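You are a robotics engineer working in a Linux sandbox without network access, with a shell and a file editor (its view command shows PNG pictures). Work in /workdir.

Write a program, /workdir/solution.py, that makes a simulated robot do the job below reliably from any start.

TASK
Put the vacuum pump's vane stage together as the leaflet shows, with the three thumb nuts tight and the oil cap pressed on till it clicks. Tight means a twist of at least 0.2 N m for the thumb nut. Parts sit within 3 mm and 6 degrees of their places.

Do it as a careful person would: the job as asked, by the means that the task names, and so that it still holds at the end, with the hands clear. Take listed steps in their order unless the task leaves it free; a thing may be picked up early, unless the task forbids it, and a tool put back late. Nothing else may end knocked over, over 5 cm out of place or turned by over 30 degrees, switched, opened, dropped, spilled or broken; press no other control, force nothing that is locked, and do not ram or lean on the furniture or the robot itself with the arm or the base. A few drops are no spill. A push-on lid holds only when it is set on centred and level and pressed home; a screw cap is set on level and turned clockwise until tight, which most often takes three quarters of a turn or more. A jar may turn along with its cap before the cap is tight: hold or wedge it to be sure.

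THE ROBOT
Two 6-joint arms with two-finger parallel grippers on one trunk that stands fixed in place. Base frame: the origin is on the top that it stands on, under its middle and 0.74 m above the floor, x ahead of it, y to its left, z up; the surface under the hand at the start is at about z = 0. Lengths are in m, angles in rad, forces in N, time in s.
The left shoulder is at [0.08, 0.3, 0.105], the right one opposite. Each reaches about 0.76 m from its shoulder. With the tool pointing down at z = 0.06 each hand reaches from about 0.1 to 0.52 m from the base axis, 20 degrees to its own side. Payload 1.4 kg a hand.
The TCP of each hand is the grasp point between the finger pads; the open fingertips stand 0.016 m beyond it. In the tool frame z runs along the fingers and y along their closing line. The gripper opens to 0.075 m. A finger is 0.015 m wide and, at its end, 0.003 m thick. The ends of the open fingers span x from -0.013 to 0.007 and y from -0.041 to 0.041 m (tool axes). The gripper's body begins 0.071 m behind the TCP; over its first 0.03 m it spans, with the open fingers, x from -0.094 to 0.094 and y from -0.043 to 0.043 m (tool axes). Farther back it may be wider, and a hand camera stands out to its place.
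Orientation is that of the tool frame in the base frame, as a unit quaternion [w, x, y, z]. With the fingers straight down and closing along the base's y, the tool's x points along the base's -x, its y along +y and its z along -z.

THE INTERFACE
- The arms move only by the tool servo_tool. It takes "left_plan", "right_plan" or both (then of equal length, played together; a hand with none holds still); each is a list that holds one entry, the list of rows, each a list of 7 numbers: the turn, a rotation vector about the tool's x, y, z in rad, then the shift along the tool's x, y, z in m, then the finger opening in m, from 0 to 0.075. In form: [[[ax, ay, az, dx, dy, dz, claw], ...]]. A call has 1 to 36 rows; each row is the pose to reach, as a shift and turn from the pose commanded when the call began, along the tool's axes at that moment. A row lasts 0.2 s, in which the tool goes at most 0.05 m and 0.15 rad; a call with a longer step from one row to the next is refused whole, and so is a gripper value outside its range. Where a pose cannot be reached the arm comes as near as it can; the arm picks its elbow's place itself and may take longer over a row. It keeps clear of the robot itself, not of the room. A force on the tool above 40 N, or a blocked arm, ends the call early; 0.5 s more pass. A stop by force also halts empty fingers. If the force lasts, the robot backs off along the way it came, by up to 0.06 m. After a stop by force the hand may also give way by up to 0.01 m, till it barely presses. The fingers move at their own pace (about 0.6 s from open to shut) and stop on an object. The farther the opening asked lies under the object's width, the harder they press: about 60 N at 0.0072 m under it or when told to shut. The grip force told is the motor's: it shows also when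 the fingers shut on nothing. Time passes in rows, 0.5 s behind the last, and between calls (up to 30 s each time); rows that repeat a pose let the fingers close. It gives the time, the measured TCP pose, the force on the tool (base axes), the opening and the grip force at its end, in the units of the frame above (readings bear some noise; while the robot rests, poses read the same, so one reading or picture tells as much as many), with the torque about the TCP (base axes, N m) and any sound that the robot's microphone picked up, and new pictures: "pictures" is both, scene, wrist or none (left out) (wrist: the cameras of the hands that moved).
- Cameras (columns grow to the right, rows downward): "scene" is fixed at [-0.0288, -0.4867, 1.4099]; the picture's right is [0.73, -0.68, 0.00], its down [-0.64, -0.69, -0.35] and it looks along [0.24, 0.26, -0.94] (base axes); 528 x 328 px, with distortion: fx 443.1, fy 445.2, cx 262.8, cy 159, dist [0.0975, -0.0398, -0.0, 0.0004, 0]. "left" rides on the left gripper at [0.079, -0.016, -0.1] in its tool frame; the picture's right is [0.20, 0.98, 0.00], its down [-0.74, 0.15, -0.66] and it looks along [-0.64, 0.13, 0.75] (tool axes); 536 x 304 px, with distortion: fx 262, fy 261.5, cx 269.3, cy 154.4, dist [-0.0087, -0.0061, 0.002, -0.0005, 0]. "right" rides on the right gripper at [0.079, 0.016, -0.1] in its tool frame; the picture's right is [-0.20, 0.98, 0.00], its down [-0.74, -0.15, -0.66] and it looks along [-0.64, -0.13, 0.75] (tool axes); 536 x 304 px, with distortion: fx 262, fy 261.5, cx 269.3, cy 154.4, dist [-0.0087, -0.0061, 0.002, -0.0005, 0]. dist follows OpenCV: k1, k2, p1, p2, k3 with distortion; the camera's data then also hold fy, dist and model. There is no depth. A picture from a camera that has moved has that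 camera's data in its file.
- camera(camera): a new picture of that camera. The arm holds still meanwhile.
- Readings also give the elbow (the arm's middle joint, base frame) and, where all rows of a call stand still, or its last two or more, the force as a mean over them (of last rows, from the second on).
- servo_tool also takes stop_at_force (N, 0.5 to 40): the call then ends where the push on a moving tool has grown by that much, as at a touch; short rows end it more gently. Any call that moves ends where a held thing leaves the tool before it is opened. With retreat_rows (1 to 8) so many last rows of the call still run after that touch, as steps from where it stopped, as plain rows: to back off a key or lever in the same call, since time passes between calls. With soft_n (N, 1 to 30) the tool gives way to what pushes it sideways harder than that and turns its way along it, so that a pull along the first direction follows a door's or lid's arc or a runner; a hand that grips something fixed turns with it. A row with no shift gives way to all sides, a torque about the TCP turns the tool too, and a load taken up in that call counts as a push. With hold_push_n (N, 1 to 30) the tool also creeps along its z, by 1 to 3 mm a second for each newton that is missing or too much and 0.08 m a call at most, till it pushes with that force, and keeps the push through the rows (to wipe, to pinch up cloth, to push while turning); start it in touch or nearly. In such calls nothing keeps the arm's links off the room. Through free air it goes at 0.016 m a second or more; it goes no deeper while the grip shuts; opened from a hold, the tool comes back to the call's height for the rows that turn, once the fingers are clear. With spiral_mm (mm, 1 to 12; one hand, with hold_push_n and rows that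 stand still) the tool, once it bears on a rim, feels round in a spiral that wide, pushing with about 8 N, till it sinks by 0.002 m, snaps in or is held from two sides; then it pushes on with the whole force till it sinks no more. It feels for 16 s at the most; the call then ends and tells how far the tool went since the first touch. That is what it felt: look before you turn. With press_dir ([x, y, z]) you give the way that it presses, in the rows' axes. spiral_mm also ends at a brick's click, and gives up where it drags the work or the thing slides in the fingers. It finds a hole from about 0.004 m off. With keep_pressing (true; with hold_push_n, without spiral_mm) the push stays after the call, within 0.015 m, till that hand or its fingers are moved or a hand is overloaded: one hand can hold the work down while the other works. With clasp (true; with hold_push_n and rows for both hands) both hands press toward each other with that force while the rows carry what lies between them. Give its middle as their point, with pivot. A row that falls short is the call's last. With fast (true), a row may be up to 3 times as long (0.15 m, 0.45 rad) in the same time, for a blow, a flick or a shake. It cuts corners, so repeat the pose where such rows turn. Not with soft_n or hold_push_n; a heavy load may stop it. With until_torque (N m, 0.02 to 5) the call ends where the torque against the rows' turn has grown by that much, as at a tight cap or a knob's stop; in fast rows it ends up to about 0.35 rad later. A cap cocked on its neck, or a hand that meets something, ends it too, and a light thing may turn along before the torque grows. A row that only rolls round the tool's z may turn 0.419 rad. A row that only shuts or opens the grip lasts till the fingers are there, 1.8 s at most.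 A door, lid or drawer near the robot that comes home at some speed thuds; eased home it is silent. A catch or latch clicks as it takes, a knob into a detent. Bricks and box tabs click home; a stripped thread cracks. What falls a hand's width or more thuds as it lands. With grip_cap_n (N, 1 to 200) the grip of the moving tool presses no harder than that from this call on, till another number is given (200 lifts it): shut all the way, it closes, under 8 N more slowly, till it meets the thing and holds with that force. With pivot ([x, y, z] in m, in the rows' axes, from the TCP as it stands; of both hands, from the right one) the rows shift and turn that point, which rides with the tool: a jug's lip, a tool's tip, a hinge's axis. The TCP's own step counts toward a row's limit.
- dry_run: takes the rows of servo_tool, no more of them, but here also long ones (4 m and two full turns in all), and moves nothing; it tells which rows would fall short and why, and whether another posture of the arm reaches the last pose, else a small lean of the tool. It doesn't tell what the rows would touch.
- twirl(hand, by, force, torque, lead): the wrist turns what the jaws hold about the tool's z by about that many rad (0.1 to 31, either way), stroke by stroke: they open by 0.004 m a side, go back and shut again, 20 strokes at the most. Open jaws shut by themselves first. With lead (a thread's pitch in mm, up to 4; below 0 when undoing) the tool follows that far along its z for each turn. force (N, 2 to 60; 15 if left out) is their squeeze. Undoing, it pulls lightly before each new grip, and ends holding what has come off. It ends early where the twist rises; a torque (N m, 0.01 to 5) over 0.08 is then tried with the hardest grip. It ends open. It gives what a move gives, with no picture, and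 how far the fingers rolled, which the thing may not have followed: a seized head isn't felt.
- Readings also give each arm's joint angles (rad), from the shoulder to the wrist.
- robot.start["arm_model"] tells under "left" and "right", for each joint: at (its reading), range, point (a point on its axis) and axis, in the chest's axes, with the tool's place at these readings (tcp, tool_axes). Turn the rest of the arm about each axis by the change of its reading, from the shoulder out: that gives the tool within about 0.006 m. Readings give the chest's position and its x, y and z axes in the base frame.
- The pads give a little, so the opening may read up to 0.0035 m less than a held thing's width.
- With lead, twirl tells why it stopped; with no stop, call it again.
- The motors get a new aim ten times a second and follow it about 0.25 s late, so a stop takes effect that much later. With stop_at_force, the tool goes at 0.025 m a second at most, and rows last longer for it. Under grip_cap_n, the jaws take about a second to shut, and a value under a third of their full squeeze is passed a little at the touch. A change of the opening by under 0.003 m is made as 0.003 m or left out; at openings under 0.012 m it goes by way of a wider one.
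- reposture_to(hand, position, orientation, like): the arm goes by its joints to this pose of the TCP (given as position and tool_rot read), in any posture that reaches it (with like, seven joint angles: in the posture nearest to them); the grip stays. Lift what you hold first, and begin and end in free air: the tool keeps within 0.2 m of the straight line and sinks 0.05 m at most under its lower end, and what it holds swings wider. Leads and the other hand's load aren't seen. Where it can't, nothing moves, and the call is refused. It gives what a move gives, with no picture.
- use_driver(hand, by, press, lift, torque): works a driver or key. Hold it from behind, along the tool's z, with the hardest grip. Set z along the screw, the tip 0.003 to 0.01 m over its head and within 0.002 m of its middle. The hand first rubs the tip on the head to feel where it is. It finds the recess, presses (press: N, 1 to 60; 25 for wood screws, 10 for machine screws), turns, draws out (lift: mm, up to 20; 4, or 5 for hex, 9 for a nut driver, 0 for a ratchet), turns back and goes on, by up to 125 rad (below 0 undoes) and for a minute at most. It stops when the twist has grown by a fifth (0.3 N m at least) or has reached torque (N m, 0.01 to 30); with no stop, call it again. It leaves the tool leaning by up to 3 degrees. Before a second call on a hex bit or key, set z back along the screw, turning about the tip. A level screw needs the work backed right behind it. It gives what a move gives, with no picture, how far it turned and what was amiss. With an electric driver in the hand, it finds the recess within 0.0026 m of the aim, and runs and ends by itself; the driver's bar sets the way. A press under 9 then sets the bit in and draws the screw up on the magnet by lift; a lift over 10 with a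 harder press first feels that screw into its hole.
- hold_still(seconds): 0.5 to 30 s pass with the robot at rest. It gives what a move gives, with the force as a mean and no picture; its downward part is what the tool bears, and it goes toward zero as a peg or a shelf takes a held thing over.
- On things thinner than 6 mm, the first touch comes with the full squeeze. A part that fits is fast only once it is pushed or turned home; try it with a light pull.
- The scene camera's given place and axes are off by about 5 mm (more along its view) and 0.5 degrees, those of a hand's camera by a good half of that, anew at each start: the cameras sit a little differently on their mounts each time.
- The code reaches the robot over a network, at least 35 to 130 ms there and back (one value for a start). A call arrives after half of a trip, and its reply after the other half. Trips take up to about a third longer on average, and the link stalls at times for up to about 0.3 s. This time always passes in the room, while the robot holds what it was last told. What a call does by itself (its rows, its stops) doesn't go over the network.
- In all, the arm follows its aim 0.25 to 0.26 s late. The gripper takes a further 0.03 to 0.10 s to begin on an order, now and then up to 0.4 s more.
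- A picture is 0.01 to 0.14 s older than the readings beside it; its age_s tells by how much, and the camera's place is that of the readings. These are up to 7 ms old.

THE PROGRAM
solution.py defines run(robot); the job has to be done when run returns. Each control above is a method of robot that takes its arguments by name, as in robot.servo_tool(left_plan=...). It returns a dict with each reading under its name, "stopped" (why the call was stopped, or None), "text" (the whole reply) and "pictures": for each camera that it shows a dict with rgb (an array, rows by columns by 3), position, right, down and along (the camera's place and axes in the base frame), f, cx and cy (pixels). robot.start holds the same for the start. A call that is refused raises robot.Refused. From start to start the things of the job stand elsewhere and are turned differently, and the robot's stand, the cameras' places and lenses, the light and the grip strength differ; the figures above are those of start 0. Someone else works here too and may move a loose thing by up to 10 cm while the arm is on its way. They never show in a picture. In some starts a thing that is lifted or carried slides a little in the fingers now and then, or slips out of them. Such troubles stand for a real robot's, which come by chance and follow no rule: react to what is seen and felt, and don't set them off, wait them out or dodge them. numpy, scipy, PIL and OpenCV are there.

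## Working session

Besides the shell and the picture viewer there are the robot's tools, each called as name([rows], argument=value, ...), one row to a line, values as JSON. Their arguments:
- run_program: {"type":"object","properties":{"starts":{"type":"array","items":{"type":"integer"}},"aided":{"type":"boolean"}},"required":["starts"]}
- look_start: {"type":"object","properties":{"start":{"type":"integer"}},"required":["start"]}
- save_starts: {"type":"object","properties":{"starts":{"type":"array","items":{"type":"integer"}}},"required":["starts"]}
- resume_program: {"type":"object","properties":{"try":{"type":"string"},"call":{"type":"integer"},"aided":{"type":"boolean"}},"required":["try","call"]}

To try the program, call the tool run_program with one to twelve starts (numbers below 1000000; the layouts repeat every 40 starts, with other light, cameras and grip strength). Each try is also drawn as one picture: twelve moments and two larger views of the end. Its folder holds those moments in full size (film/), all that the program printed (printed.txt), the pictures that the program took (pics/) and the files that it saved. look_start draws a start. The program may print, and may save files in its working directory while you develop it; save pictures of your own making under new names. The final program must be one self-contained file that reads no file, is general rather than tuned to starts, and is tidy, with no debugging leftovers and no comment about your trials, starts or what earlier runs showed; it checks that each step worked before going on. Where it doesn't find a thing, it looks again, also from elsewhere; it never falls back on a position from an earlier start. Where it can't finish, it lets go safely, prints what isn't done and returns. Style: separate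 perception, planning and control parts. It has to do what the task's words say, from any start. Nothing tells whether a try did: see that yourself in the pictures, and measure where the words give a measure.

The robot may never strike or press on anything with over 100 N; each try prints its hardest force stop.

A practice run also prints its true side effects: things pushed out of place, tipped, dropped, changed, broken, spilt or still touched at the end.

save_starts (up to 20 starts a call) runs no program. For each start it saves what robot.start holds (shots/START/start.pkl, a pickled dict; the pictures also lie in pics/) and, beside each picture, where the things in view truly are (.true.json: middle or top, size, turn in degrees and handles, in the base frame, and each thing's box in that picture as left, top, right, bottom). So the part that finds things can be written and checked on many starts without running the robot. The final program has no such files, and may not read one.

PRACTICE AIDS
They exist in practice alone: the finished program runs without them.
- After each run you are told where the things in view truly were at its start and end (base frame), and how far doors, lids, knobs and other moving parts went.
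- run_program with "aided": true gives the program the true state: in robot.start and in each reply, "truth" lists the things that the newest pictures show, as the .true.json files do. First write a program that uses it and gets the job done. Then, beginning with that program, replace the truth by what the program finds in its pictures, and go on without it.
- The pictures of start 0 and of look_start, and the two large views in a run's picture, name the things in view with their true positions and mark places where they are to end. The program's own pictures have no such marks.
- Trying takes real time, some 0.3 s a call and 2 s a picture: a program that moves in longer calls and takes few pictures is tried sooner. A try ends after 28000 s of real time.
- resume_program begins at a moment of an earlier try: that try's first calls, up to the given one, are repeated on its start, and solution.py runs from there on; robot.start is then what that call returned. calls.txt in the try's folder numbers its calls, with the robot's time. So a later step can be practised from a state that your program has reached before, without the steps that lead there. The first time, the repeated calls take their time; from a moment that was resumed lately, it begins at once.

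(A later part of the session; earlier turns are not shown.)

```bash
cd /workdir && cat src/35_world.py
```

```text
def in_work_area(points):
    """Whether an arm can get to a thing there."""
    return (np.hypot(points[:, 0] - 0.06, abs(points[:, 1]) - 0.3) < 0.66) & (points[:, 0] > -0.05) & (points[:, 0] < 0.65)


class Thing(Frame):
    """A thing of the job. Its parent is the hand that holds it, the thing it sits in, or None."""

    def __init__(self, belief, kind, parent, local, sigma):
        super().__init__(belief, parent, local, sigma)
        self.kind, self.shape, self.name = kind, kind.shape, kind.name
        self.seen = None  # in the newest picture: True, False (missing) or None (out of sight)
        self.fitted = False
        self.barred = {}  # for each hand, the grips that have not worked where it is now
        self.misses = 0  # how often the fingers have come down on it there in vain

    def is_small_and_loose(self):
        return self.parent is None and self.shape.radius < 0.04

    def bar(self, hand, k):
        """Rules out a grip, and those that are much like it."""
        alike = np.linalg.norm(self.kind.grips - self.kind.grips[k], axis=(1, 2)) < 0.15
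        self.barred[hand] = self.barred.get(hand, False) | alike & (self.kind.asides == self.kind.asides[k])

    def middle(self):
        return apply(self.pose(), self.shape.middle[None])[0]

    def jolt(self):
        """The covariance of what a push or a slide may do to the pose between two pictures."""
        if isinstance(self.parent, Hand):
            from_pads = adjoint(inverse(self.local) @ shift(0, 0, 0.008))
            return from_pads @ np.diag(np.square([0.01, 0.07, 0.02, 1.5 * MM, 0.15 * MM, 2 * MM])) @ from_pads.T
        if self.parent is None and len(self.kind.grips):
            return level(self.pose(), spread(0.1, 4, 2.5, 0.1))
        return np.diag(spread(1, 2, 1, 1) ** 2)


class World:
    """Both hands and all things found so far."""

    def __init__(self):
        self.belief = Belief()
        self.hands = {name: Hand(self.belief, name) for name in ("left", "right")}
        self.things, self.picture, self.viewer = [], None, None
        self.lost_near, self.picked_from = None, {}

    def add(self, kind, local, sigma, parent=None):
        self.things.append(Thing(self.belief, kind, parent, local, sigma))
        return self.things[-1]

    def all(self, kind):
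        return [thing for thing in self.things if thing.kind is kind]

    def distance(self, points, but=None, size=0.0):
        """How far each point is from the nearest known thing that is bigger than a size."""
        return np.min([np.ones(len(points))] + [thing.shape.distance(apply(inverse(thing.pose()), points)) for thing in self.things
                                                if thing is not but and thing.shape.radius > size], axis=0)

    def nip(self, hand, thing, point, sigma):
        """Notes that the pads hold the thing, and have drawn a point of it to their middle."""
        self.picked_from[thing.kind] = [thing.pose()]
        thing.barred, thing.misses, thing.fitted = {}, 0, False
        local = inverse(hand.pose()) @ thing.pose()
        thing.put(hand, shift(-apply(local, point[None])[0] * Y) @ local, sigma)
        hand.held, hand.held_gap = thing, hand.gap

    def grasp(self, hand, thing, k):
        """Notes that the pads hold the thing in one of its proper grips, and have squared it up."""
        grip = thing.kind.grips[k]
        closing, point = grip[:3, 1], grip[:3, 3]
        self.nip(hand, thing, point, spread(1.2, 3, 0.7 + 20 * thing.shape.radius, 0.5))
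        rows = np.array([np.r_[np.cross(point, closing), closing] / (0.15 * MM),
                         np.r_[np.cross(Z, closing), 0, 0, 0] / (0.3 * DEG)])
        self.belief.update(hand, thing, inverse(grip), rows.T @ rows)

    def release(self, hand, thing, parent, local, sigma):
        """Notes where a thing has been let go, or has slipped out."""
        thing.put(parent, local, sigma)
        hand.held = None
        if thing not in self.things:
            self.things.append(thing)

    def lose(self, thing):
        """Forgets a thing that is no longer where it was, but for where to begin looking."""
        self.things.remove(thing)
        self.lost_near = thing.middle() * [1, 1, 0.2]
        if isinstance(thing.parent, Hand):
            thing.parent.held = None

    def touch(self, thing, height):
        """Notes that a held thing stands on something at a height. A picture tells its distance poorly,
        so the estimate gives way along the line of sight."""
        T = thing.pose()
        ray = unit(T[:3, 3] - thing.parent.camera.pose()[:3, 3])
        slide = np.clip((height - T[2, 3]) / ray[2], -0.005, 0.005)
        thing.local = thing.local @ shift(T[:3, :3].T @ ray * slide * 0.7)

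    def blockers(self, hand, thing=None):
        """What may hide the thing from the hand's camera, with the poses in that camera."""
        into = inverse(hand.camera.pose())
        found = [(hand.fingers(), inverse(hand.camera.local))]
        for other in self.things:
            if other is not thing:
                if thing is not None:
                    a, b = (apply(into @ t.pose(), t.shape.middle[None])[0] for t in (thing, other))
                    if angle_between(a, b) > 1.3 * (thing.shape.radius / norm(a) + other.shape.radius / norm(b)):
                        continue
                found.append((other.shape, into @ other.pose()))
        return found

    def look(self, hand, data):
        """Brings the estimates in line with a new picture from the hand's camera."""
        self.picture, self.viewer = Picture(data, covered_rows=48), hand
        if hand.held is None and hand.gap > 0.014 and hand.finger_looks < 8:
            self.sight_fingers(hand)
        eye = hand.camera.pose()[:3, 3]
        for thing in sorted(self.things, key=lambda t: norm(t.pose()[:3, 3] - eye) / min(t.shape.radius, 0.1)):
            thing.seen = self.sight(hand, thing, overview=eye[2] > 0.33)

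    def sight_fingers(self, hand):
        T, J = self.belief.relation(hand.camera, hand)
        fit = fit_shape(self.picture, hand.fingers(), T, 2 * J @ self.belief.cov @ J.T)
        if fit and fit.support > 0.6:
            self.belief.update(hand.camera, hand, fit.T, 0.3 * fit.information, 0.3 * fit.pull)
            hand.finger_looks += 1

    def sight(self, hand, thing, overview):
        """Fits a known thing to the newest picture. Tells whether it is there; None if that doesn't show."""
        T, J = self.belief.relation(hand.camera, thing)
        cov = J @ self.belief.cov @ J.T
        doubt = np.sqrt(np.trace(cov[3:, 3:]))
        if overview:
            if thing.parent is not None or norm(T[:3, 3]) > 0.65 or doubt > 1.5 * thing.shape.radius:
                return None
        elif thing.kind is LEAFLET or norm(T[:3, 3]) > 0.22 + 3 * thing.shape.radius:
            return None
        blockers, jolt = self.blockers(hand, thing), thing.jolt()
        fit = fit_shape(self.picture, thing.shape, T, 2 * cov + 0.05 * jolt, blockers)
        if fit is None or fit.length < 30 + min(1.2 * thing.shape.radius / MM, 150):
            return None
        if fit.support < 0.7:
            moved = fit_shape(self.picture, thing.shape, T, 2 * cov + jolt, blockers)
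            if moved and moved.support > fit.support + 0.05 + 6 / fit.length:
                fit = moved
        trace("sight", hand, thing, fit, T, cov)
        if fit.support < (0.7 if doubt > 0.01 else 0.45):
            return thing.parent is hand and fit.length > 400 and self.regain(hand, thing, blockers)
        if fit.surprise(T, cov) > 25:
            if not len(thing.kind.grips):
                self.belief.loosen(hand.slot[12:], 2 * hand.SLACK)
            elif fit.support < 0.6 or fit.surprise(T, cov + 4 * jolt) > 25:
                return None
            else:
                size = next(s for s in (0.03, 0.1, 0.3, 1, 4) if s == 4 or fit.surprise(T, cov + s * jolt) < 10)
                self.belief.cov[np.ix_(thing.slot, thing.slot)] += size * jolt
        trust = 0.2 if overview else 1.0
        self.belief.update(hand.camera, thing, fit.T, trust * fit.information, trust * fit.pull)
        return True

    def regain(self, hand, thing, blockers):
        """Looks for a big held thing that has slid or tipped far in the fingers. Tells whether it shows."""
        pads, cov = shift(0, 0, 0.008), thing.jolt() + np.diag(spread(2, 2, 0.4, 0.4) ** 2)
        slides = [pads @ twist([roll, tilt, 0, 0, 0, z]) @ inverse(pads)
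                  for roll, tilt, z in itertools.product((-0.15, 0, 0.15), (-0.3, 0, 0.3), (0, 0.008, 0.014))]
        fits = [fit_shape(self.picture, thing.shape, inverse(hand.camera.local) @ slide @ thing.local, cov, blockers) for slide in slides]
        fit = max(fits, key=lambda fit: fit.support if fit and fit.length > 400 else 0)
        trace("regain", fit and fit.support)
        if not fit or fit.support < 0.5:
            return False
        thing.put(hand, hand.camera.local @ fit.T, spread(3, 3, 3, 3))
        self.belief.update(hand.camera, thing, fit.T, fit.information, fit.pull)
        return True

    def shows_colour(self, thing, spots):
        """Whether the newest picture has the colour of a thing at some spots of it."""
        spots = apply(inverse(self.viewer.camera.pose()) @ thing.pose(), spots)
        return self.picture.shows(self.picture.project(spots)).all() and self.picture.shows_colour(thing.kind.colour, spots)

    def sort_ends(self, cap):
        """Turns the estimate of the cap end for end if its dark bore says so. Tells whether an end shows."""
        T, middle = inverse(self.viewer.camera.pose()) @ cap.pose(), cap.shape.middle
        facing = unit(inverse(T)[:3, 3] - middle)[2]
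        if abs(facing) < 0.45:
            return False
        rings = middle * (1 + np.sign(facing)) + spin(Z, ALL_ROUND * DEG)[:, :3, 0] * np.reshape([2.5 * MM, 8.5 * MM], (2, 1, 1))
        inner, outer = np.median(self.picture.sample(self.picture.rgb, self.picture.project(apply(T, rings)))[..., 0], axis=1)
        trace("cap end", round(facing, 2), round(inner), round(outer))
        if (inner < 0.7 * outer) != (facing < 0):
            cap.turn_by(shift(2 * middle) @ spin(X, np.pi))
        return True

    # ---- finding things. Once one has been lost, they may lie any way, and on top of others.

    def discover(self, kind):
        """Adds a thing of the kind if the newest picture shows one that isn't known yet."""
        camera, shape = self.viewer.camera.pose(), kind.shape
        blockers, fits = self.blockers(self.viewer), []
        tilt, yaw = (2.5, 3) if self.lost_near is None else (5, 6)
        streaks = lying_pins(self.picture, camera) if kind is PIN else []
        for k, T in enumerate(streaks + self.candidates(camera, kind)):
            prior = inverse(camera) @ T
            ray = np.r_[0, 0, 0, unit(inverse(prior)[:3, 3])] * 0.012
            cov = level(T, spread(tilt, yaw, 2 + 10 * shape.radius, 0.1)) + np.outer(ray, ray)
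            fit = fit_shape(self.picture, shape, prior, cov, blockers)
            if fit is not None and fit.length > 0.4 * Outline(self.picture, shape, fit.T).length:
                fit.support += 0.4 * (k < len(streaks))
                fits.append((fit, T))
        fits.sort(key=lambda f: 6 / f[0].length - f[0].support)
        rays = [apply(fit.T, shape.middle[None])[0] for fit, _ in fits]
        for k, (fit, T) in enumerate(fits):
            beaten = any(angle_between(better, rays[k]) * norm(better) < min(shape.radius, 0.04) for better in rays[:k])
            if not beaten and self.is_convincing(kind, fit) and not self.may_be_known(kind, rays[k]):
                return self.admit(kind, fit, T)
        return None

    def candidates(self, camera, kind):
        """Rough poses at which the newest picture may show a thing of the kind."""
        if kind is LEAFLET:
            places = np.mgrid[0.3:0.75:0.008, -0.7:0.7:0.008, 0:1].reshape(3, -1).T
            return scan(self.picture, camera, *upper_edges(kind.shape, np.eye(4)), places, spin(Z, np.arange(-0.6, 0.6, 0.03)), 8)
        table = np.mgrid[-0.15:0.72:0.004, -0.85:0.85:0.004, 0:1].reshape(3, -1).T
        seen = apply(inverse(camera), table)
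        table = table[(room_in_view(seen) > -0.06) & (norm(seen) < min(0.64, 1.8 * camera[2, 3])) & in_work_area(table)]
        found, places = list(self.picked_from.get(kind, ())), self.resting_places(table, kind)
        for rest in kind.rests[:1 if self.lost_near is None else None]:
            middles = apply(inverse(camera), places + apply(rest, kind.shape.middle[None]))
            likely = room_in_view(middles) > 0.005
            if len(kind.grips):
                likely[likely] = self.picture.shows_colour(kind.colour, middles[likely, None] + (kind.spots - kind.shape.middle) * rest[2, 2])
            found += scan(self.picture, camera, *upper_edges(kind.shape, rest), places[likely], spin(Z, kind.yaws(rest)) @ rest, 8)
        if kind in (RING, COVER) and self.lost_near is not None:
            places = np.concatenate([table + height * Z for height in np.arange(0.022, 0.12, 0.016)])
            likely = (room_in_view(apply(inverse(camera), places)) > -0.01) & ((places[:, 2] < 0.06) | (self.distance(places) < 0.035))
            found += leaning_discs(self.picture, camera, kind.shape, places[likely])
        return found

    def resting_places(self, table, kind):
        """Free places, at or above some places of the table, on which a thing of the kind may rest."""
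        places = table
        for thing in self.things if self.lost_near is not None else ():
            T = thing.pose()
            for solid in thing.shape.solids:
                top = solid.corners[:, 2].max() * Z
                above = solid.distance(apply(inverse(T), table) * [1, 1, 0] + top) < 0.3 * kind.shape.radius
                places = np.r_[places, table[above] + T[2, 3] * Z + top]
        return places[self.distance(places + 3 * MM * Z, size=0.7 * kind.shape.radius) > 2 * MM]

    def is_convincing(self, kind, fit):
        if fit.support < kind.proof or self.picture.shows_colour(kind.colour, apply(fit.T, kind.spots)) == kind.plain:
            return False
        if kind is LEAFLET:
            return fit.length > 200 and np.linalg.eigvalsh(fit.information[3:5, 3:5]).min() > (2 * MM) ** -2
        T = self.viewer.camera.pose() @ fit.T
        middle = apply(T, kind.shape.middle[None])
        room = min(self.distance(middle, size=0.7 * kind.shape.radius)[0], STAND.distance(middle)[0] + 0.01)
        return (in_work_area(middle)[0] and room > (middle[0, 2] - kind.shape.lowest(T)) / 4
                and np.mean(room_in_view(apply(fit.T, kind.shape.corners)) > -0.008) > 0.85
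                and fit.length > (0.8 if self.lost_near is None else 0.55) * Outline(self.picture, kind.shape, fit.T).length)

    def may_be_known(self, kind, middle):
        """Whether a known thing of the kind may have its middle there, in the frame of the camera."""
        for thing in self.all(kind):
            T, J = self.belief.relation(self.viewer.camera, thing)
            J, miss = T[:3, :3] @ J[3:], middle - apply(T, kind.shape.middle[None])[0]
            cov = J @ self.belief.cov @ J.T + np.eye(3) * (4 * MM) ** 2 + np.outer(middle, middle) * 0.04 ** 2
            if miss @ np.linalg.solve(cov, miss) < 14:
                return True
        return False

    def admit(self, kind, fit, T):
        """Adds a thing that was fitted near the pose T. It rests on the table unless it overhangs another."""
        camera = self.viewer.camera
        footprint = apply(camera.pose() @ fit.T, kind.shape.skin) * [1, 1, 0] + 4 * MM * Z
        if self.lost_near is not None and self.distance(footprint).min() < -2 * MM:
            thing = self.add(kind, T, spread(10, 10, 50, 5))
        else:
            yaw = 0.1 if len(kind.yaws(T)) == 1 else 20
            thing = self.add(kind, shift(0, 0, -kind.shape.lowest(T)) @ T, spread(0.05, yaw, 50, 0.2))
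            if kind is ROTOR:  # on its rim, it may rest at any roll
                self.belief.loosen(thing.slot[2:3], 12 * DEG)
        self.belief.update(camera, thing, fit.T, 0.2 * fit.information, 0.2 * fit.pull)
        thing.seen = True
        trace("found", kind.name, round(fit.support, 2), round(fit.length), (thing.middle() / MM).round(1), thing.pose()[:3, 2].round(2), round(yaw_of(thing.pose()) / DEG))
        for other in self.things[:-1]:
            if other.parent is None and other.shape.radius < 0.7 * kind.shape.radius and self.distance(other.middle()[None], but=other)[0] < 0:
                self.things.remove(other)  # it was only a part of this one
        if kind in CONTENTS:
            content, places = CONTENTS[kind]
            for place in places:
                self.add(content, shift(np.array(place) * MM), spread(0.7, 1, 0.4, 0.2), thing)
        return thing
```

```bash
cd /workdir && cat tmp/l1.py && ls tmp/lean | head -50 && cat src/25_kinds.py && cat dev/dbig.py dev/drop.py
```

```text
import sys,time,pickle,glob; sys.path.insert(0,'/workdir/dev')
from cp import *
class U(pickle.Unpickler):
    def persistent_load(s,n): return eval('sol.'+n)
LOGS={}; ims=[]
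def world(f):
    r,st,n,k=f.split('/')[-1][:-4].split('_'); run=f'{r}:{st}'
    if run not in LOGS: LOGS.clear(); LOGS[run]=load(run)[0]
    w=U(open(f,'rb')).load(); w.picture=Picture(picof(LOGS[run],int(n))[0],48)
    return w,{'ring':RING,'over':COVER,'otor':ROTOR}[k],LOGS[run],int(n)
if __name__=='__main__':
  for f in sorted(sum((glob.glob(f'/workdir/tmp/lean/{p}*') for p in sys.argv[1:]),[])):
    w,kind,LOG,n=world(f); cam=w.viewer.camera.pose(); got=[]
    conv=World.is_convincing
    def spy(self,kind,fit): ok=conv(self,kind,fit); got.append((fit,ok)); return ok
    World.is_convincing=spy; t0=time.time(); t=w.discover(kind); World.is_convincing=conv
    s=''
    for fit,ok in got[:2]:
        T=cam@fit.T; s+=f' | {fit.support:.2f} {fit.length:4.0f} {int(ok)} {(apply(T,kind.shape.middle[None])[0]*1e3).round()} tilt {np.arccos(T[2,2])/DEG:.0f}'
    print(f.split('/')[-1][:-9],f'{time.time()-t0:.1f}s',s)
40_49_169_ring.pkl
40_49_171_ring.pkl
40_49_173_ring.pkl
40_49_175_ring.pkl
40_49_177_ring.pkl
40_49_178_ring.pkl
40_49_180_ring.pkl
40_49_182_ring.pkl
40_49_184_ring.pkl
40_49_187_ring.pkl
40_49_190_ring.pkl
40_49_193_ring.pkl
40_49_195_ring.pkl
40_49_196_ring.pkl
40_49_198_ring.pkl
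40_49_200_ring.pkl
40_49_202_ring.pkl
40_49_204_ring.pkl
40_49_206_ring.pkl
40_49_207_ring.pkl
40_49_209_ring.pkl
40_49_211_ring.pkl
40_49_215_ring.pkl
40_49_217_ring.pkl
40_49_221_ring.pkl
40_49_223_ring.pkl
40_49_225_ring.pkl
40_49_229_ring.pkl
40_50_133_ring.pkl
40_50_135_ring.pkl
40_50_137_ring.pkl
40_50_139_ring.pkl
40_50_141_ring.pkl
40_50_145_ring.pkl
40_50_147_ring.pkl
40_50_149_ring.pkl
40_50_153_ring.pkl
40_50_155_ring.pkl
40_50_157_ring.pkl
40_50_159_ring.pkl
40_50_161_ring.pkl
40_50_162_ring.pkl
40_50_163_ring.pkl
40_50_165_ring.pkl
40_50_167_ring.pkl
40_50_168_ring.pkl
40_50_172_ring.pkl
40_50_174_ring.pkl
40_50_176_ring.pkl
40_50_180_ring.pkl
ALL_ROUND = np.arange(0, 360, 15)
PITCHES = (-38, -30, -20, -10, 0, 10, 20, 30, 40, 50)
SWEEP = 0.019  # how far off its middle the wide open fingers may come down on a small thing
SLANTS = (-90, -70, -55, -45, -40, 45, 50, 60, 70, 80, 90)


def pinches(yaws, width, floor, top, at=(0, 0), cost=0.0, pitches=PITCHES, wall=False):
    """Ways to pinch a thing from above between two heights: (tool pose in the thing, width, cost).
    The fingers close level, across the yaw, and may lean about their closing line. On a curved
    wall the middle of the pads, which widen backward, goes to the given spot."""
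    found = []
    for yaw, pitch in itertools.product(np.asarray(yaws) * DEG, np.asarray(pitches) * DEG):
        beyond = ((top - floor) / 2 - FINGER_FRONT * abs(np.sin(pitch))) / np.cos(pitch)
        aside = wall * (top - floor) / 2 * np.tan(40 * DEG - pitch)
        tool = (shift(np.array([*at, (top + floor) / 2]) * MM) @ spin(Z, yaw) @ shift(-aside * MM, 0, 0)
                @ spin(Y, -pitch) @ DOWN @ shift(0, 0, (beyond - FINGER[0, 0]) * MM))
        found.append((tool, width * MM, cost))
    return found


def slanted_pinches(yaws, width, floor, depth):
    """Pinches that suit a thing both standing and lying, and so can turn it from one to the other. The
    fingertips reach down its axis to the floor, and past the axis by the depth."""
    found = []
    for yaw, pitch in itertools.product(np.asarray(yaws) * DEG, SLANTS):
        tool, side = spin(Y, -pitch * DEG) @ DOWN, np.sign(pitch)
        x, _, z = apply(tool, FINGER_TIP).T
        found.append((spin(Z, yaw) @ shift(side * (depth * MM - max(side * x)), 0, floor * MM - min(z)) @ tool, width * MM, 3.0))
    return found


def end_pinches(length, radius, floor, roll=0):
    """Pinches on the two ends of a lying thing."""
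    lying = shift(0, 0, radius * MM) @ spin(X, np.pi / 2) @ spin(Z, roll * DEG) @ shift(0, 0, -length / 2 * MM)
    return [(inverse(lying) @ tool, width, 4.0) for tool, width, _ in pinches((0, 180), length, floor, 2 * radius, pitches=(-20, 0, 20, 40))]


def from_below(grips, height):
    """The same grips from the other end of a thing."""
    return [(shift(0, 0, height * MM) @ spin(X, np.pi) @ tool, width, cost + 1) for tool, width, cost in grips]


def any_colour(r, g, b):
    return r >= 0


def brass(r, g, b):
    return (g > 1.18 * b) & (r > g) & (g > 0.7 * r)


def red(r, g, b):
    return r > 1.3 * g


def brown(r, g, b):
    return r > 1.16 * g


def glinting(r, g, b):
    """Thin streaks that are brighter than what lies beside them."""
    return g > 1.15 * cv2.morphologyEx(g, cv2.MORPH_OPEN, np.ones((13, 13)))


class Kind:
    """A kind of thing.
    turns: the turns about its axis that change nothing. Each of them repeats the given grips.
    sweeps: grips that may also begin off its middle, so that the fingers draw it out of a tight spot.
    falls: the tilts and rolls in which it may lie after a fall; reversible: its two ends are alike.
    crowns: the places on top where to press it. weight: in kg.
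    proof, colour, spots: what a find must show: a share of its outline, and a colour at some spots
    (or not that colour, if it is plain)."""

    def __init__(self, name, shape, turns=(0,), grips=(), sweeps=(), falls=(), reversible=False, crowns=((0, 0),),
                 weight=0.0, proof=0.7, colour=any_colour, spots=None, plain=False):
        self.name, self.shape, self.reversible, self.weight = name, shape, reversible, weight
        self.turns, self.round = spin(Z, np.asarray(turns) * DEG), len(turns) > 4
        grips = [(*grip, 0.0) for grip in grips]
        grips += [(tool, width, cost + 3, aside) for tool, width, cost in sweeps for aside in (-SWEEP, SWEEP)]
        self.grips = np.array([turn @ grip[0] for turn in self.turns for grip in grips])
        self.widths, self.costs, self.asides = (np.tile([grip[k] for grip in grips], len(turns)) for k in (1, 2, 3))
        self.rests = [self.resting(tilt * DEG, roll * DEG) for tilt, roll in [(0, 0), *falls]]
        self.crowns = np.array([(x * MM, y * MM, shape.corners[:, 2].max()) for x, y in crowns])
        around = shape.middle + 0.4 * shape.radius * np.array(list(itertools.product((-1, 0, 1), repeat=3)))
        self.proof, self.colour, self.plain = proof, colour, plain
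        self.spots = around if spots is None else np.array(spots) * MM

    def resting(self, tilt, roll):
        """Its pose on a level top."""
        T = spin(X, tilt) @ spin(Z, roll) @ shift(-self.shape.middle * Z)
        return shift(0, 0, -self.shape.lowest(T)) @ T

    def yaws(self, rest):
        """The yaws in which it looks different when it rests so. A reversible thing lies top toward the robot."""
        if abs(rest[2, 2]) < 0.99:
            return -np.arange(0, np.pi if self.reversible else 2 * np.pi, 3.5 * MM / self.shape.radius)
        return np.zeros(1) if self.round else np.arange(0, 2 * np.pi / len(self.turns), 4.5 * MM / self.shape.radius)


def both_ends(grips, height):
    return grips + from_below(grips, height)


LEAFLET = Kind("leaflet", leaflet_shape(), proof=0.92)
PUMP = Kind("pump base", pump_shape(), proof=0.75)
PIN_RACK = Kind("pin rack", rack_shape(15, 38, 14.8, 60), (0, 180), proof=0.82, colour=brown,
                spots=[(0, -19, 20), (0, 19, 20)], plain=True)
VANE_RACK = Kind("vane rack", rack_shape(16, 74, 12.5, 94), (0, 180), proof=0.74, colour=brown,
                 spots=np.add(VANE_PLACES, (0, 0, 20)))
PIN = Kind("dowel pin", pin_shape(), ALL_ROUND, falls=[(90, 0)], reversible=True,
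           proof=0.74, colour=glinting, spots=[(0, 0, z) for z in range(4, 31, 2)],
           grips=pinches([0], 8, 19, 34) + both_ends(slanted_pinches([0], 8, 15, 2.9), 34) + end_pinches(34, 4, 1.1))
ROTOR = Kind("rotor", rotor_shape(), (0, 90, 180, 270), crowns=[(11, 11), (-11, -11)], weight=0.3,
             falls=[(90, roll) for roll in (0, 22, 45, 68)], reversible=True,
             grips=pinches((30, 45, 60), 52, 10, 28) + both_ends(slanted_pinches((30, 60), 52, 8, 9), 28))
RING = Kind("stator ring", ring_shape(), crowns=[(30, 17), (0, 34), (-34, 0), (0, -34), (30, -17)], weight=0.5, grips=[
    grip for a in (30, 90, 150, 165, 180, 195, 210, 270, 330)
    for grip in pinches((a - 90, a + 90), 11, 15, 28, 32.9 * np.array([np.cos(a * DEG), np.sin(a * DEG)]), wall=True)])
VANE = Kind("vane", vane_shape(), (0, 180), falls=[(90, 0), (90, 90)], reversible=True,
            colour=brown, spots=[(0, 0, 9), (0, 0, 18)],
            grips=pinches([0], 5.6, 17, 27) + pinches([90], 15.4, 17, 27, cost=1.5)
            + end_pinches(27, 2.8, 1.1) + end_pinches(27, 7.7, 3, roll=90)
            + both_ends(slanted_pinches([0], 5.6, 14.5, 6) + slanted_pinches([90], 15.4, 14.5, 1.8), 27))
COVER = Kind("end cover", cover_shape(), (0, 120, 240), weight=0.13, grips=pinches(range(0, 120, 15), 27.5, 11, 23))
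NUT = Kind("thumb nut", nut_shape(), ALL_ROUND, falls=[(90, 0), (68.3, 0), (180, 0)], colour=brass,
           grips=pinches([0], 26, 9, 22) + slanted_pinches([0], 26, 9, 8) + end_pinches(22, 13, 5)
           + from_below(pinches([0], 26, 2, 11) + slanted_pinches([0], 26, 2, 8), 22),
           sweeps=pinches([0], 26, 11, 22, pitches=PITCHES[:4]))
CAP = Kind("oil cap", cap_shape(), ALL_ROUND, falls=[(90, 0), (180, 0)], colour=red,
           grips=both_ends(pinches([0], 22, 4, 16) + slanted_pinches([0], 22, 4, 7), 16) + end_pinches(16, 11, 4),
           sweeps=pinches([0], 22, 6, 16, pitches=PITCHES[:4]))
NUT_STEP = 5 * DEG
NUT_SWEEPS = [np.array([grip[0] for grip in pinches(np.arange(720, 0, -NUT_STEP / DEG), 26, 9, 22, pitches=[pitch])])
              for pitch in (15, 25, 5, 35)]
NUT_OPENING = 0.042
FINGERTIPS = np.array([grip[0] for grip in pinches(ALL_ROUND, 0, 0, 0, pitches=(0, 10, 20, 30))])
CONTENTS = {PIN_RACK: (PIN, PIN_PLACES), VANE_RACK: (VANE, VANE_PLACES)}
DROPS={'dowel pin':(2,),'stator ring':(1,),'end cover':(1,)}; ROWS=(4,13)
_seats=Job.seats
Job.seats=lambda self:(s for s in _seats(self) if s.kind is not VANE)
def run(robot): dev_run(robot,stop=lambda job,seat: seat.kind is NUT)
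DROPS={'dowel pin':(2,),'vane':(2,),'end cover':(1,),'thumb nut':(1,3),'oil cap':(1,)}
ROWS=(0,12)
_rng=np.random.default_rng(int(_time.time()*1e3)%2**31); _count={}; _due=[None]; _armed=[False]
_grasp,_send,_complete=World.grasp,Arm.send,Job.complete
def complete(self,seat):
    n=seat.kind.name; _count[n]=_count.get(n,0)+1; _armed[0]=_count[n] in DROPS.get(n,()); _complete(self,seat)
def grasp(self,hand,thing,k):
    _grasp(self,hand,thing,k)
    _due[0]=[int(_rng.integers(*ROWS)),1] if _armed[0] else None; _armed[0]=False
def send(self,aims,look=False,openings=None,**o):
    if _due[0] and self.hand.held is not None and openings is None:
        if _due[0][1]: _due[0][1]-=1
        else:
            n=min(_due[0][0],len(aims)-3); _due[0]=None; name=self.hand.held.name
            a=np.r_[aims[:n+2],[aims[min(n+1,len(aims)-1)]]*5]; op=np.zeros(len(a)); op[n:n+3]=self.hand.gap+0.01
            say('FORCED DROP',name,n,self.hand.chain.tool(aims[n])[:3,3]*1e3)
            try: return _send(self,a,look,op,**o)
            finally:
                r=self.robot.camera(camera='scene'); say('TRUTH',[(t['centre'],t['tilt'],t['yaw']) for t in r.get('truth',[]) if t['name'].endswith(name) and (t['tilt'] or name[0] not in 'dv')])
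    return _send(self,aims,look,openings,**o)
World.grasp,Arm.send,Job.complete=grasp,send,complete
```

```bash
cd /workdir && cat src/70_job.py
```

```text
# ======================================================================================
# The job
# ======================================================================================

PARTS = {PIN: 2, ROTOR: 1, RING: 1, VANE: 4, COVER: 1, NUT: 3, CAP: 1}
ON_THE_TABLE = {PUMP: 1, LEAFLET: 1, RING: 1, COVER: 1, VANE_RACK: 1, PIN_RACK: 1, ROTOR: 1, NUT: 3, CAP: 1}
PUSH_FIT = 27.0  # N, enough for the tightest dowel or cap
TIGHT = 0.2  # N m, the least twist of a nut
THREAD = 6.8 * 2 * np.pi  # the most that a nut turns before it is down
HOME = 0.002  # how far from its place a part may seem to be


class Job:
    def __init__(self, robot):
        self.world = World()
        self.planner = Planner(self.world)
        self.lookout = Lookout(self.world, self.planner)
        self.arms = {name: Arm(robot, self.world, hand) for name, hand in self.world.hands.items()}
        self.to_do = dict(PARTS)

    # ---- the steps of the leaflet

    def seats(self):
        """The seats in their order. The first two nuts come up again, to be tried once the third is down."""
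        def at(x, y, z):
            return shift(x * MM, y * MM, z * MM)
        pump, = self.world.all(PUMP)
        for x, y in DOWELS:
            yield Seat(PIN, pump, at(x, y, -12), mouth=12, push=PUSH_FIT)
        yield Seat(ROTOR, pump, at(*SHAFT, 0), mouth=24.5)
        yield Seat(RING, pump, at(0, 0, 0), mouth=STUD_MM, release=14)
        for quarter in spin(Z, np.arange(4) * np.pi / 2):
            yield Seat(VANE, self.world.all(ROTOR)[0], quarter @ at(18.5, 0, 0), mouth=STAGE_MM, release=15)
        yield Seat(COVER, pump, at(0, 0, STAGE_MM), mouth=STUD_MM - STAGE_MM)
        nuts = [Seat(NUT, pump, at(x, y, STAGE_MM + COVER_MM), mouth=14.5, release=7.5) for x, y in STUDS]
        yield from nuts + nuts[:2]
        yield Seat(CAP, self.world.all(COVER)[0], at(0, 0, 23.2), mouth=8, push=PUSH_FIT)

    def assemble(self):
        self.persist("table", self.survey)
        for seat in self.seats():
            self.complete(seat)

    def complete(self, seat):
        def step():
            if not seat.done:
                self.fill(seat)
            if seat.kind is NUT:
                self.screw_down(seat)
        self.persist(seat.kind.name, step, seat)
        self.to_do[seat.kind] -= not seat.done
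        seat.done = True

    def persist(self, name, step, seat=None):
        """Repeats a step till it has worked, and backs off after each failure."""
        for attempt in range(12):
            try:
                if attempt:
                    self.back_off(seat)
                return step()
            except Trouble as trouble:
                print(f"{name}: {trouble}")
                trace("TROUBLE", trouble)
        raise Impasse(f"{name}: giving up")

    def fill(self, seat):
        """Brings a part home in its seat, by way of free places on the table if one grip won't do. A part
        that an earlier attempt has left in the seat is checked once more before it is taken out."""
        if seat.thing in self.world.things and seat.thing.fitted:
            with contextlib.suppress(Trouble):
                seat.thing.seen = None
                return self.check(self.arm_near(seat.thing.middle()), seat)
        for _ in range(4):
            self.search(PARTS)
            if seat.kind is CAP and self.world.lost_near is not None:
                self.tell_ends(*self.world.all(CAP))
            if self.planner.grips(self.loose(seat), seat):
                break
            self.rearrange(self.planner.random.choice(self.loose(seat)), seat)
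        arm = self.pick(seat)
        self.present(arm, seat)
        seat.thing = arm.hand.held
        with contextlib.suppress(Slip):  # so near to the seat, it may well have fallen in
            self.insert(arm, seat)
        self.release(arm, seat)
        self.check(arm, seat)

    def rearrange(self, thing, seat):
        """Puts a thing where, or so that, it is easier to take to its seat."""
        self.confirm(self.arm_near(thing.middle()), thing)
        try:
            spare = self.planner.spare_seat(thing, seat)
        except Trouble:
            arm = self.fish_out(thing)
            spare = self.planner.spare_seat(thing, seat)
        else:
            spare.thing = thing
            arm = self.pick(spare)
        self.set_down(arm, spare)

    def back_off(self, seat):
        """Gets the hands clear of the work, and puts down what they hold."""
        for arm in self.arms.values():
            if not is_parked(arm.hand):
                if arm.hand.held is None and arm.is_gripping():
                    arm.open_by(0.007)
                for _ in range(2):
                    with contextlib.suppress(Trouble):
                        arm.rise(APPROACH, learn=False)
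                if arm.hand.held is not None:
                    self.set_down(arm, self.planner.spare_seat(arm.hand.held, seat))

    def finish(self):
        """Lets go, takes both hands away, and tells what is left undone."""
        for arm in self.arms.values():
            with contextlib.suppress(Trouble):
                if arm.hand.held is not None:
                    self.back_off(None)
                if not is_parked(arm.hand):
                    self.travel(arm, PARKED)
        undone = ", ".join(f"{count} x {kind.name}" for kind, count in self.to_do.items() if count)
        print(f"Not done: {undone}." if undone else "The vane stage is together, the nuts are tight and the cap is on.")

    # ---- getting about

    def travel(self, arm, goal, opening=None, look=False):
        path = self.planner.route(arm.hand, goal, max(arm.hand.gap, opening or 0))
        if opening is not None:
            arm.opening = opening
        arm.follow(path, look=look)

    def use(self, hand):
        """The arm of a hand, once the other arm is out of its way."""
        for arm in self.arms.values():
            if arm.hand is not hand and not is_parked(arm.hand):
                self.travel(arm, PARKED)
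        return self.arms[hand.name]

    def arm_near(self, point):
        return self.use(min(self.world.hands.values(), key=lambda hand: norm(point - hand.chain.base) + 0.1 * is_parked(hand)))

    def close_in(self, arm, target, tolerance):
        """Brings the tool to a target, checking by sight. The target is a function, as each picture may shift it."""
        misses, setbacks = [], 0
        while True:
            misses.append(norm((target() - arm.hand.pose())[:3, 3]))
            trace("at grip", untwist(inverse(arm.hand.pose()) @ target()) / np.repeat([DEG, MM], 3))
            setbacks += len(misses) > 1 and misses[-1] > 0.8 * min(misses[:-1])
            if misses[-1] < tolerance or setbacks == 3:
                break
            arm.nudge(target(), target()[:3, 3], spread(1.5, 1.5, 1, 1), look=True)
        if misses[-1] > tolerance + 0.0025:
            raise Trouble("the fingers do not get to it")

    # ---- finding things

    def survey(self):
        for arm in self.arms.values():
            arm.follow(between([arm.hand.q, self.planner.raised(arm.hand, arm.hand.q, 0.1), PARKED]), look=True)
        self.search(ON_THE_TABLE)

    def search(self, wanted):
        """Looks the table over, view by view, till so many things of each kind are known. How a lost
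        thing lies is told only by a close look."""
        def missing():
            return [kind for kind, count in wanted.items() if len(self.world.all(kind)) < count]
        unseen, lost_near = {kind: 1.0 for kind in missing()}, self.world.lost_near
        for k, point in enumerate(() if lost_near is None else self.lookout.close_to(lost_near)):
            if missing():
                self.look_around(point, missing(), 1 if k else 4)
        for view in range(36):
            kinds = [kind for kind in missing() if kind is not LEAFLET or view < 8]
            if not kinds:
                return
            likely = self.lookout.expectation(lost_near)
            hand, posture = self.lookout.next_view(kinds, [likely * unseen[kind] for kind in kinds])
            self.travel(self.use(hand), posture, 0.0, look=True)
            for kind, shown in zip(kinds, self.lookout.coverage(hand, hand.q[None], kinds)):
                unseen[kind] = unseen[kind] * (1 - 0.8 * shown[0])
                while kind in missing() and (thing := self.world.discover(kind)):
                    if lost_near is not None:
                        self.world.things.remove(thing)
                        self.look_around(thing.middle(), [kind], 3)
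                        break
        raise Impasse("found no " + ", no ".join(kind.name for kind in kinds))

    def look_around(self, point, kinds, views):
        """Looks at a place from several sides, till a thing of one of the kinds has shown from two."""
        arm, eyes = self.arm_near(point), []
        while len(eyes) < views and self.look_at(arm, point, 0.25, eyes, 0.0):
            eyes.append(arm.hand.camera.pose()[:3, 3])
            for thing in filter(None, map(self.world.discover, kinds)):
                if self.inspect(arm, thing, eyes[-1:]) is None:
                    self.inspect(arm, thing, [eyes[-1], arm.hand.camera.pose()[:3, 3]])
                if thing.seen:
                    return
                trace("phantom")
                self.world.things.remove(thing)

    def look_at(self, arm, point, distance, unlike, opening, axis=Z):
        """Takes a picture of a point from another side than some earlier ones, if the arm can."""
        tool = self.planner.viewpoint(arm.hand, point, distance, unlike, axis)
        if tool is not None:
            self.travel(arm, arm.hand.joints_for(tool), opening, look=True)
        return tool is not None

    def inspect(self, arm, thing, unlike=(), distance=0.2, axis=Z):
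        """Takes a good look at a thing, and tells whether it shows."""
        return self.look_at(arm, thing.middle(), distance + 0.6 * thing.shape.radius, unlike, WIDE_OPEN, axis) and thing.seen

    def confirm(self, arm, thing, unlike=(), axis=Z):
        """Takes a good look at a thing, and counts it as lost if it doesn't show."""
        if not self.inspect(arm, thing, unlike, axis=axis):
            trace("MOVED", thing.name)
            self.world.lose(thing)
            raise Trouble("it is not where it seemed to be")

    def tell_ends(self, cap):
        """Looks at an end of the cap, to know which way round it is."""
        arm, eyes = self.arm_near(cap.middle()), []
        while len(eyes) < 3:
            self.confirm(arm, cap, eyes, cap.pose()[:3, 2])
            if self.world.sort_ends(cap):
                return
            eyes.append(arm.hand.camera.pose()[:3, 3])

    def get_bearings(self, arm, thing, q):
        """Looks at a thing from a safe distance till the hand knows its way to a posture close to it."""
        hand, eyes = arm.hand, []
        while len(eyes) < 3 and hand.doubt(q, thing) > 4.5 * MM:
            trace("doubt", thing.name, hand.doubt(q, thing) / MM)
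            self.inspect(arm, thing, eyes, 0.2 if eyes else 0.23)
            eyes.append(hand.camera.pose()[:3, 3])

    # ---- picking up

    def loose(self, seat):
        """The parts that may go to a seat: the one that is meant for it, else all that are in none."""
        return [seat.thing] if seat.thing in self.world.things else [t for t in self.world.all(seat.kind) if not t.fitted]

    def may_go(self, arm, way_down, opening):
        """Whether there is a free route to a way down, and the robot lets the arm go along both."""
        with contextlib.suppress(Trouble):
            return arm.can_follow(np.r_[self.planner.route(arm.hand, way_down[0], opening), way_down], opening)
        return False

    def choose(self, seat):
        """The best way to take a part for the seat."""
        for thing, hand, k in self.planner.grips(self.loose(seat), seat):
            reach, arm = Reach(self.planner, thing, hand, k), self.use(hand)
            if self.may_go(arm, reach.joints((reach.height, reach.height / 2, 0, -0.003)), reach.opening):
                return arm, reach
            thing.bar(hand, k)
        raise Trouble("no grip on it is left to try")

    def reach_for(self, seat):
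        """Brings open fingers over a thing for the seat, planning anew if a closer look shifts it."""
        for _ in range(8):
            arm, reach = self.choose(seat)
            hand, thing, planned = arm.hand, reach.thing, reach.joints([0])[0]
            trace("grip", thing.name, hand.name, "yaw", round(yaw_of(reach.pose() @ DOWN) / DEG), "pitch", round(np.arcsin(-reach.pose()[2, 0]) / DEG), round(np.arcsin(-thing.kind.grips[reach.k][2, 0]) / DEG), round(thing.kind.widths[reach.k] / MM), "aside", thing.kind.asides[reach.k], "open", round(reach.opening / MM), "room", round(reach.room / MM), reach.height)
            if seat.parent is not None:
                over_seat = hand.joints_for(seat.pose(seat.entry) @ thing.kind.turns @ thing.kind.grips[reach.k])
                self.get_bearings(arm, seat.parent, over_seat[ease(over_seat).argmax()])
            self.get_bearings(arm, thing, planned)
            if not abs(reach.joints([0]) - planned).max() < 0.04:
                continue
            before = thing.middle()
            self.travel(arm, reach.joints([reach.height])[0], reach.opening, look=True)
            if not thing.seen:
                self.confirm(arm, thing)
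            if norm(thing.middle() - before) < 0.008 and reach.room_at([0], reach.opening)[0] > min(reach.room - MM, 0):
                if norm((hand.pose() - reach.pose(reach.height))[:3, 3]) < APPROACH:
                    return arm, reach
                thing.bar(hand, reach.k)
        raise Trouble("the hand does not get over it")

    def pick(self, seat):
        arm, reach = self.reach_for(seat)
        hand, thing = arm.hand, reach.thing
        thing.bar(hand, reach.k)
        thing.misses += 1
        self.close_in(arm, lambda: reach.pose(reach.height), np.clip(reach.room, 2.5 * MM, 8 * MM))
        flat = thing.middle()[2] - thing.shape.lowest(thing.pose()) < 0.005
        self.close_in(arm, lambda: reach.pose(0.004 * flat), 1.6 * MM)
        if flat:  # the fingertips have to go right down beside it
            arm.rise(thing.shape.lowest(thing.pose()) - apply(hand.pose(), FINGER_TIP)[:, 2].min() - 0.5 * MM, learn=False)
        arm.shut_on(thing.kind.widths[reach.k])
        self.world.grasp(hand, thing, reach.k)
        arm.rise(reach.height, look=True)
        trace("in hand", (untwist(thing.local @ thing.kind.grips[reach.k]) / np.repeat([DEG, MM], 3)))
        return arm

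    def fish_out(self, thing):
        """Lifts a thing that no proper grip gets to, by nipping its top any way that there is room for."""
        for hand, grip in self.planner.rough_grips(thing) if thing.is_small_and_loose() else ():
            arm = self.use(hand)
            way_down = hand.joints_for(shift(thing.middle() + np.outer([APPROACH, APPROACH / 2, 0], Z)) @ grip)
            if self.may_go(arm, way_down, WIDE_OPEN):
                break
        else:
            raise Trouble("there is no way to grip it")
        trace("fish out", thing.name, hand.name, (thing.middle() / MM).round(), untwist(grip @ DOWN) / np.repeat([DEG, MM], 3))
        self.get_bearings(arm, thing, way_down[-1])
        self.travel(arm, hand.joints_for(shift(thing.middle() + APPROACH * Z) @ grip), WIDE_OPEN, look=True)
        for height in (APPROACH / 2, 0):
            with contextlib.suppress(Trouble):  # near enough may do
                self.close_in(arm, lambda: shift(thing.middle() + height * Z) @ grip, 2 * MM + height / 10)
        arm.rest(0.0, rows=5)
        if not arm.is_gripping():
            raise Trouble("the fingers missed it")
        self.world.nip(hand, thing, thing.shape.middle, spread(5, 10, 3, 2))
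        arm.rise(APPROACH, look=True)
        return arm

    # ---- putting in

    def carry(self, arm, seat, height, fine=False, **options):
        """Moves the held thing straight to a height over its seat. Returns how it lies to the seat."""
        thing, goal = arm.hand.held, seat.pose(height)
        if thing.kind.round:
            goal = goal @ spin(Z, yaw_of(inverse(goal) @ thing.pose()))
        if fine:
            turn = min(1.5, 0.035 / thing.shape.radius)
            arm.nudge(goal @ inverse(thing.local), thing.pose()[:3, 3], spread(turn, turn, 0.7, 1.5), look=True)
        else:
            arm.move(goal @ inverse(thing.local), look=True, **options)
        trace("offset", seat, thing, f"at {height / MM:.0f}")
        return seat.offset(thing)

    def present(self, arm, seat):
        hand = arm.hand
        turn = self.planner.best_turn(hand, seat)
        if turn is None:
            raise Trouble("its place is out of reach")
        seat.local = seat.local @ turn
        self.travel(arm, hand.joints_for(seat.pose(seat.entry) @ inverse(hand.held.local)), look=True)
        trace("offset", seat, hand.held, "presented")

    def line_up(self, arm, seat):
        """Brings the held thing just over the mouth of its seat."""
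        offset = seat.offset(arm.hand.held)
        for _ in range(5):
            if offset[5] < seat.mouth + MM:
                arm.rise(seat.mouth + 0.006 - offset[5])
            offset = self.carry(arm, seat, seat.mouth + (0.004 if norm(offset[3:5]) < 0.006 else 0.01), fine=True)
            if norm(offset[3:5]) < 0.8 * MM and abs(offset[2]) * arm.hand.held.shape.radius < 0.6 * MM:
                return

    def insert(self, arm, seat):
        """Lowers the held thing through the mouth of its seat, by sight and then by feel."""
        thing, arm.clicked = arm.hand.held, False
        for _ in range(4):
            self.line_up(arm, seat)
            if thing.seen is False and thing.shape.radius > 0.04:
                raise Trouble("it has shifted in the fingers")
            offset = self.carry(arm, seat, max(seat.mouth - 0.007, seat.release - 0.002), learn=False)
            if offset[5] > seat.mouth - 0.004:
                if angle_between(arm.hand.pose()[:3, 2], -Z) < 36 * DEG:
                    arm.feel_in(8, 0.004)
                else:  # the soft wrist of a slanting hand would wander off in a spiral
                    arm.press(9)
                offset = seat.offset(thing)
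                trace("offset", seat, thing, "spiral")
            if offset[5] < seat.mouth - 0.004:
                break
            self.world.touch(thing, seat.pose(seat.mouth)[2, 3])
        else:
            raise Trouble("it does not go in")
        if offset[5] > seat.release + 0.003:
            offset = self.carry(arm, seat, seat.release, learn=False)
        if seat.push or offset[5] > seat.release + 0.003:
            arm.press(seat.push or 12)
            offset = seat.offset(thing)
            trace("offset", seat, thing, "pressed")
        if offset[5] > seat.release + 0.004 and not seat.push:
            raise Trouble("it sticks on the way in")

    def release(self, arm, seat):
        """Lets go, and looks where the thing has come to rest. All but a nut or a push fit slide on down."""
        thing = seat.thing
        rest = np.clip(seat.offset(thing)[5], 0, seat.mouth - 0.004) * (1 if seat.kind is NUT or seat.push else 0.25)
        self.world.release(arm.hand, thing, seat.parent, seat.local @ shift(0, 0, rest), spread(1, 1, 0.6, 1 + seat.release / MM / 3))
        thing.fitted = True
        arm.open_by(0.007)
        arm.rise(APPROACH, look=True)
        trace("offset", seat, thing, f"left {thing.seen}")

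    def set_down(self, arm, spare):
        """Leaves the held thing in a free place of the table."""
        thing = arm.hand.held
        self.present(arm, spare)
        self.line_up(arm, spare)
        _, _, yaw, x, y, _ = self.carry(arm, spare, -0.002, learn=False)
        self.world.release(arm.hand, thing, None, shift(x, y, 0) @ spare.pose(), spread(0.05, 3 + abs(yaw) / DEG, 2, 0.2))
        arm.open_by(0.012)
        arm.rise(APPROACH, look=True)

    def check(self, arm, seat):
        """Makes sure that a thing is in its seat, and presses it home if it stands proud."""
        thing, eyes = seat.thing, []
        while not self.shows_in_seat(thing, seat):
            if len(eyes) == 2:
                self.world.lose(thing)
                raise Trouble("it is not in its place")
            self.inspect(arm, thing, eyes)
            eyes.append(arm.hand.camera.pose()[:3, 3])
        offset = seat.offset(thing)
        if norm(offset[3:5]) > 1.5 * HOME or norm(offset[:3]) > 5 * DEG:
            raise Trouble("it sits askew")
        if thing.kind is CAP and not arm.clicked:
            self.tamp(arm, thing, seat)
            if not arm.clicked:
                raise Trouble("it has not clicked")
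        elif thing.kind is not NUT and offset[5] > (HOME / 2 if thing.kind is PIN else HOME):
            if abs(self.tamp(arm, thing, seat)) > HOME + 1.5 * MM:
                raise Trouble("it does not go home")

    def shows_in_seat(self, thing, seat):
        """Whether the newest picture shows it. Of a vane that is home, only a brown patch in the slot shows."""
        if thing.kind is not VANE or thing.seen and seat.offset(thing)[5] > 0.007:
            return thing.seen
        thing.put(seat.parent, seat.local, spread(1, 1, 0.6, 0.5))
        return self.world.shows_colour(thing, VANE.crowns)

    def tamp(self, arm, thing, seat):
        """Presses on a thing with the shut fingertips. Returns the height over the seat at which they feel it."""
        hand = arm.hand
        tips = self.planner.fingertips_on(hand, thing)
        self.travel(arm, hand.joints_for(shift(0, 0, APPROACH) @ thing.pose() @ tips), 0.0, look=True)
        self.close_in(arm, lambda: thing.pose() @ shift(0, 0, 0.004) @ tips, 1.5 * MM)
        arm.move(seat.pose() @ tips, learn=False)
        arm.press(seat.push or 10)
        height = (hand.pose() - seat.pose() @ tips)[2, 3]
        trace("tamped", height / MM)
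        if height > -2 * HOME:  # else they have slid off it
            thing.put(seat.parent, seat.local @ shift(0, 0, max(height, 0.0)), spread(1, 1, 0.6, 1))
        arm.rise(APPROACH, look=True)
        return height

    # ---- the nuts

    def screw_down(self, seat):
        """Turns a nut clockwise, stroke by stroke, till it is down and withstands twice the least twist,
        or till the fingers have slid round it for more than a turn under one and a half times that."""
        nut, slid = seat.thing, 0.0
        hand, grips = self.planner.stroke(nut, seat)
        arm, sweep, free_turn = self.use(hand), len(grips) * NUT_STEP, 0.0 if seat.done else THREAD
        self.get_bearings(arm, seat.parent, hand.joints_for(seat.pose() @ grips[0]))
        self.travel(arm, hand.joints_for(seat.pose(APPROACH) @ grips[0]), NUT_OPENING, look=True)
        for turned in np.arange(0, free_turn + 6 * np.pi, sweep):
            self.close_in(arm, lambda: seat.pose() @ grips[0], 2.5 * MM)
            arm.shut_on(NUT.widths[0])
            path = np.r_[[hand.q], hand.joints_for(seat.pose() @ grips[1:])]
            withstood = arm.wring(path, 2.1 * TIGHT, briskly=turned < free_turn)
            slid += sweep * (withstood > 1.5 * TIGHT)
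            arm.rest(NUT_OPENING, rows=3)
            self.world.belief.loosen(nut.slot, spread(0, 0, 0, 0.7))
            arm.follow(np.r_[[hand.q], path[norm(path - hand.q).argmin():0:-1], [hand.joints_for(seat.pose() @ grips[0])]], look=True)
            trace("offset", seat, nut, f"stroke {withstood:.2f}")
            if seat.offset(nut)[5] < HOME and (withstood >= 2.1 * TIGHT or slid > 3 * np.pi):
                arm.rise(APPROACH)
                return
        raise Trouble("it does not come tight")


def run(robot):
    job = Job(robot)
    try:
        job.assemble()
    except (Impasse, robot.Refused) as reason:
        print(reason)
    job.finish()
```

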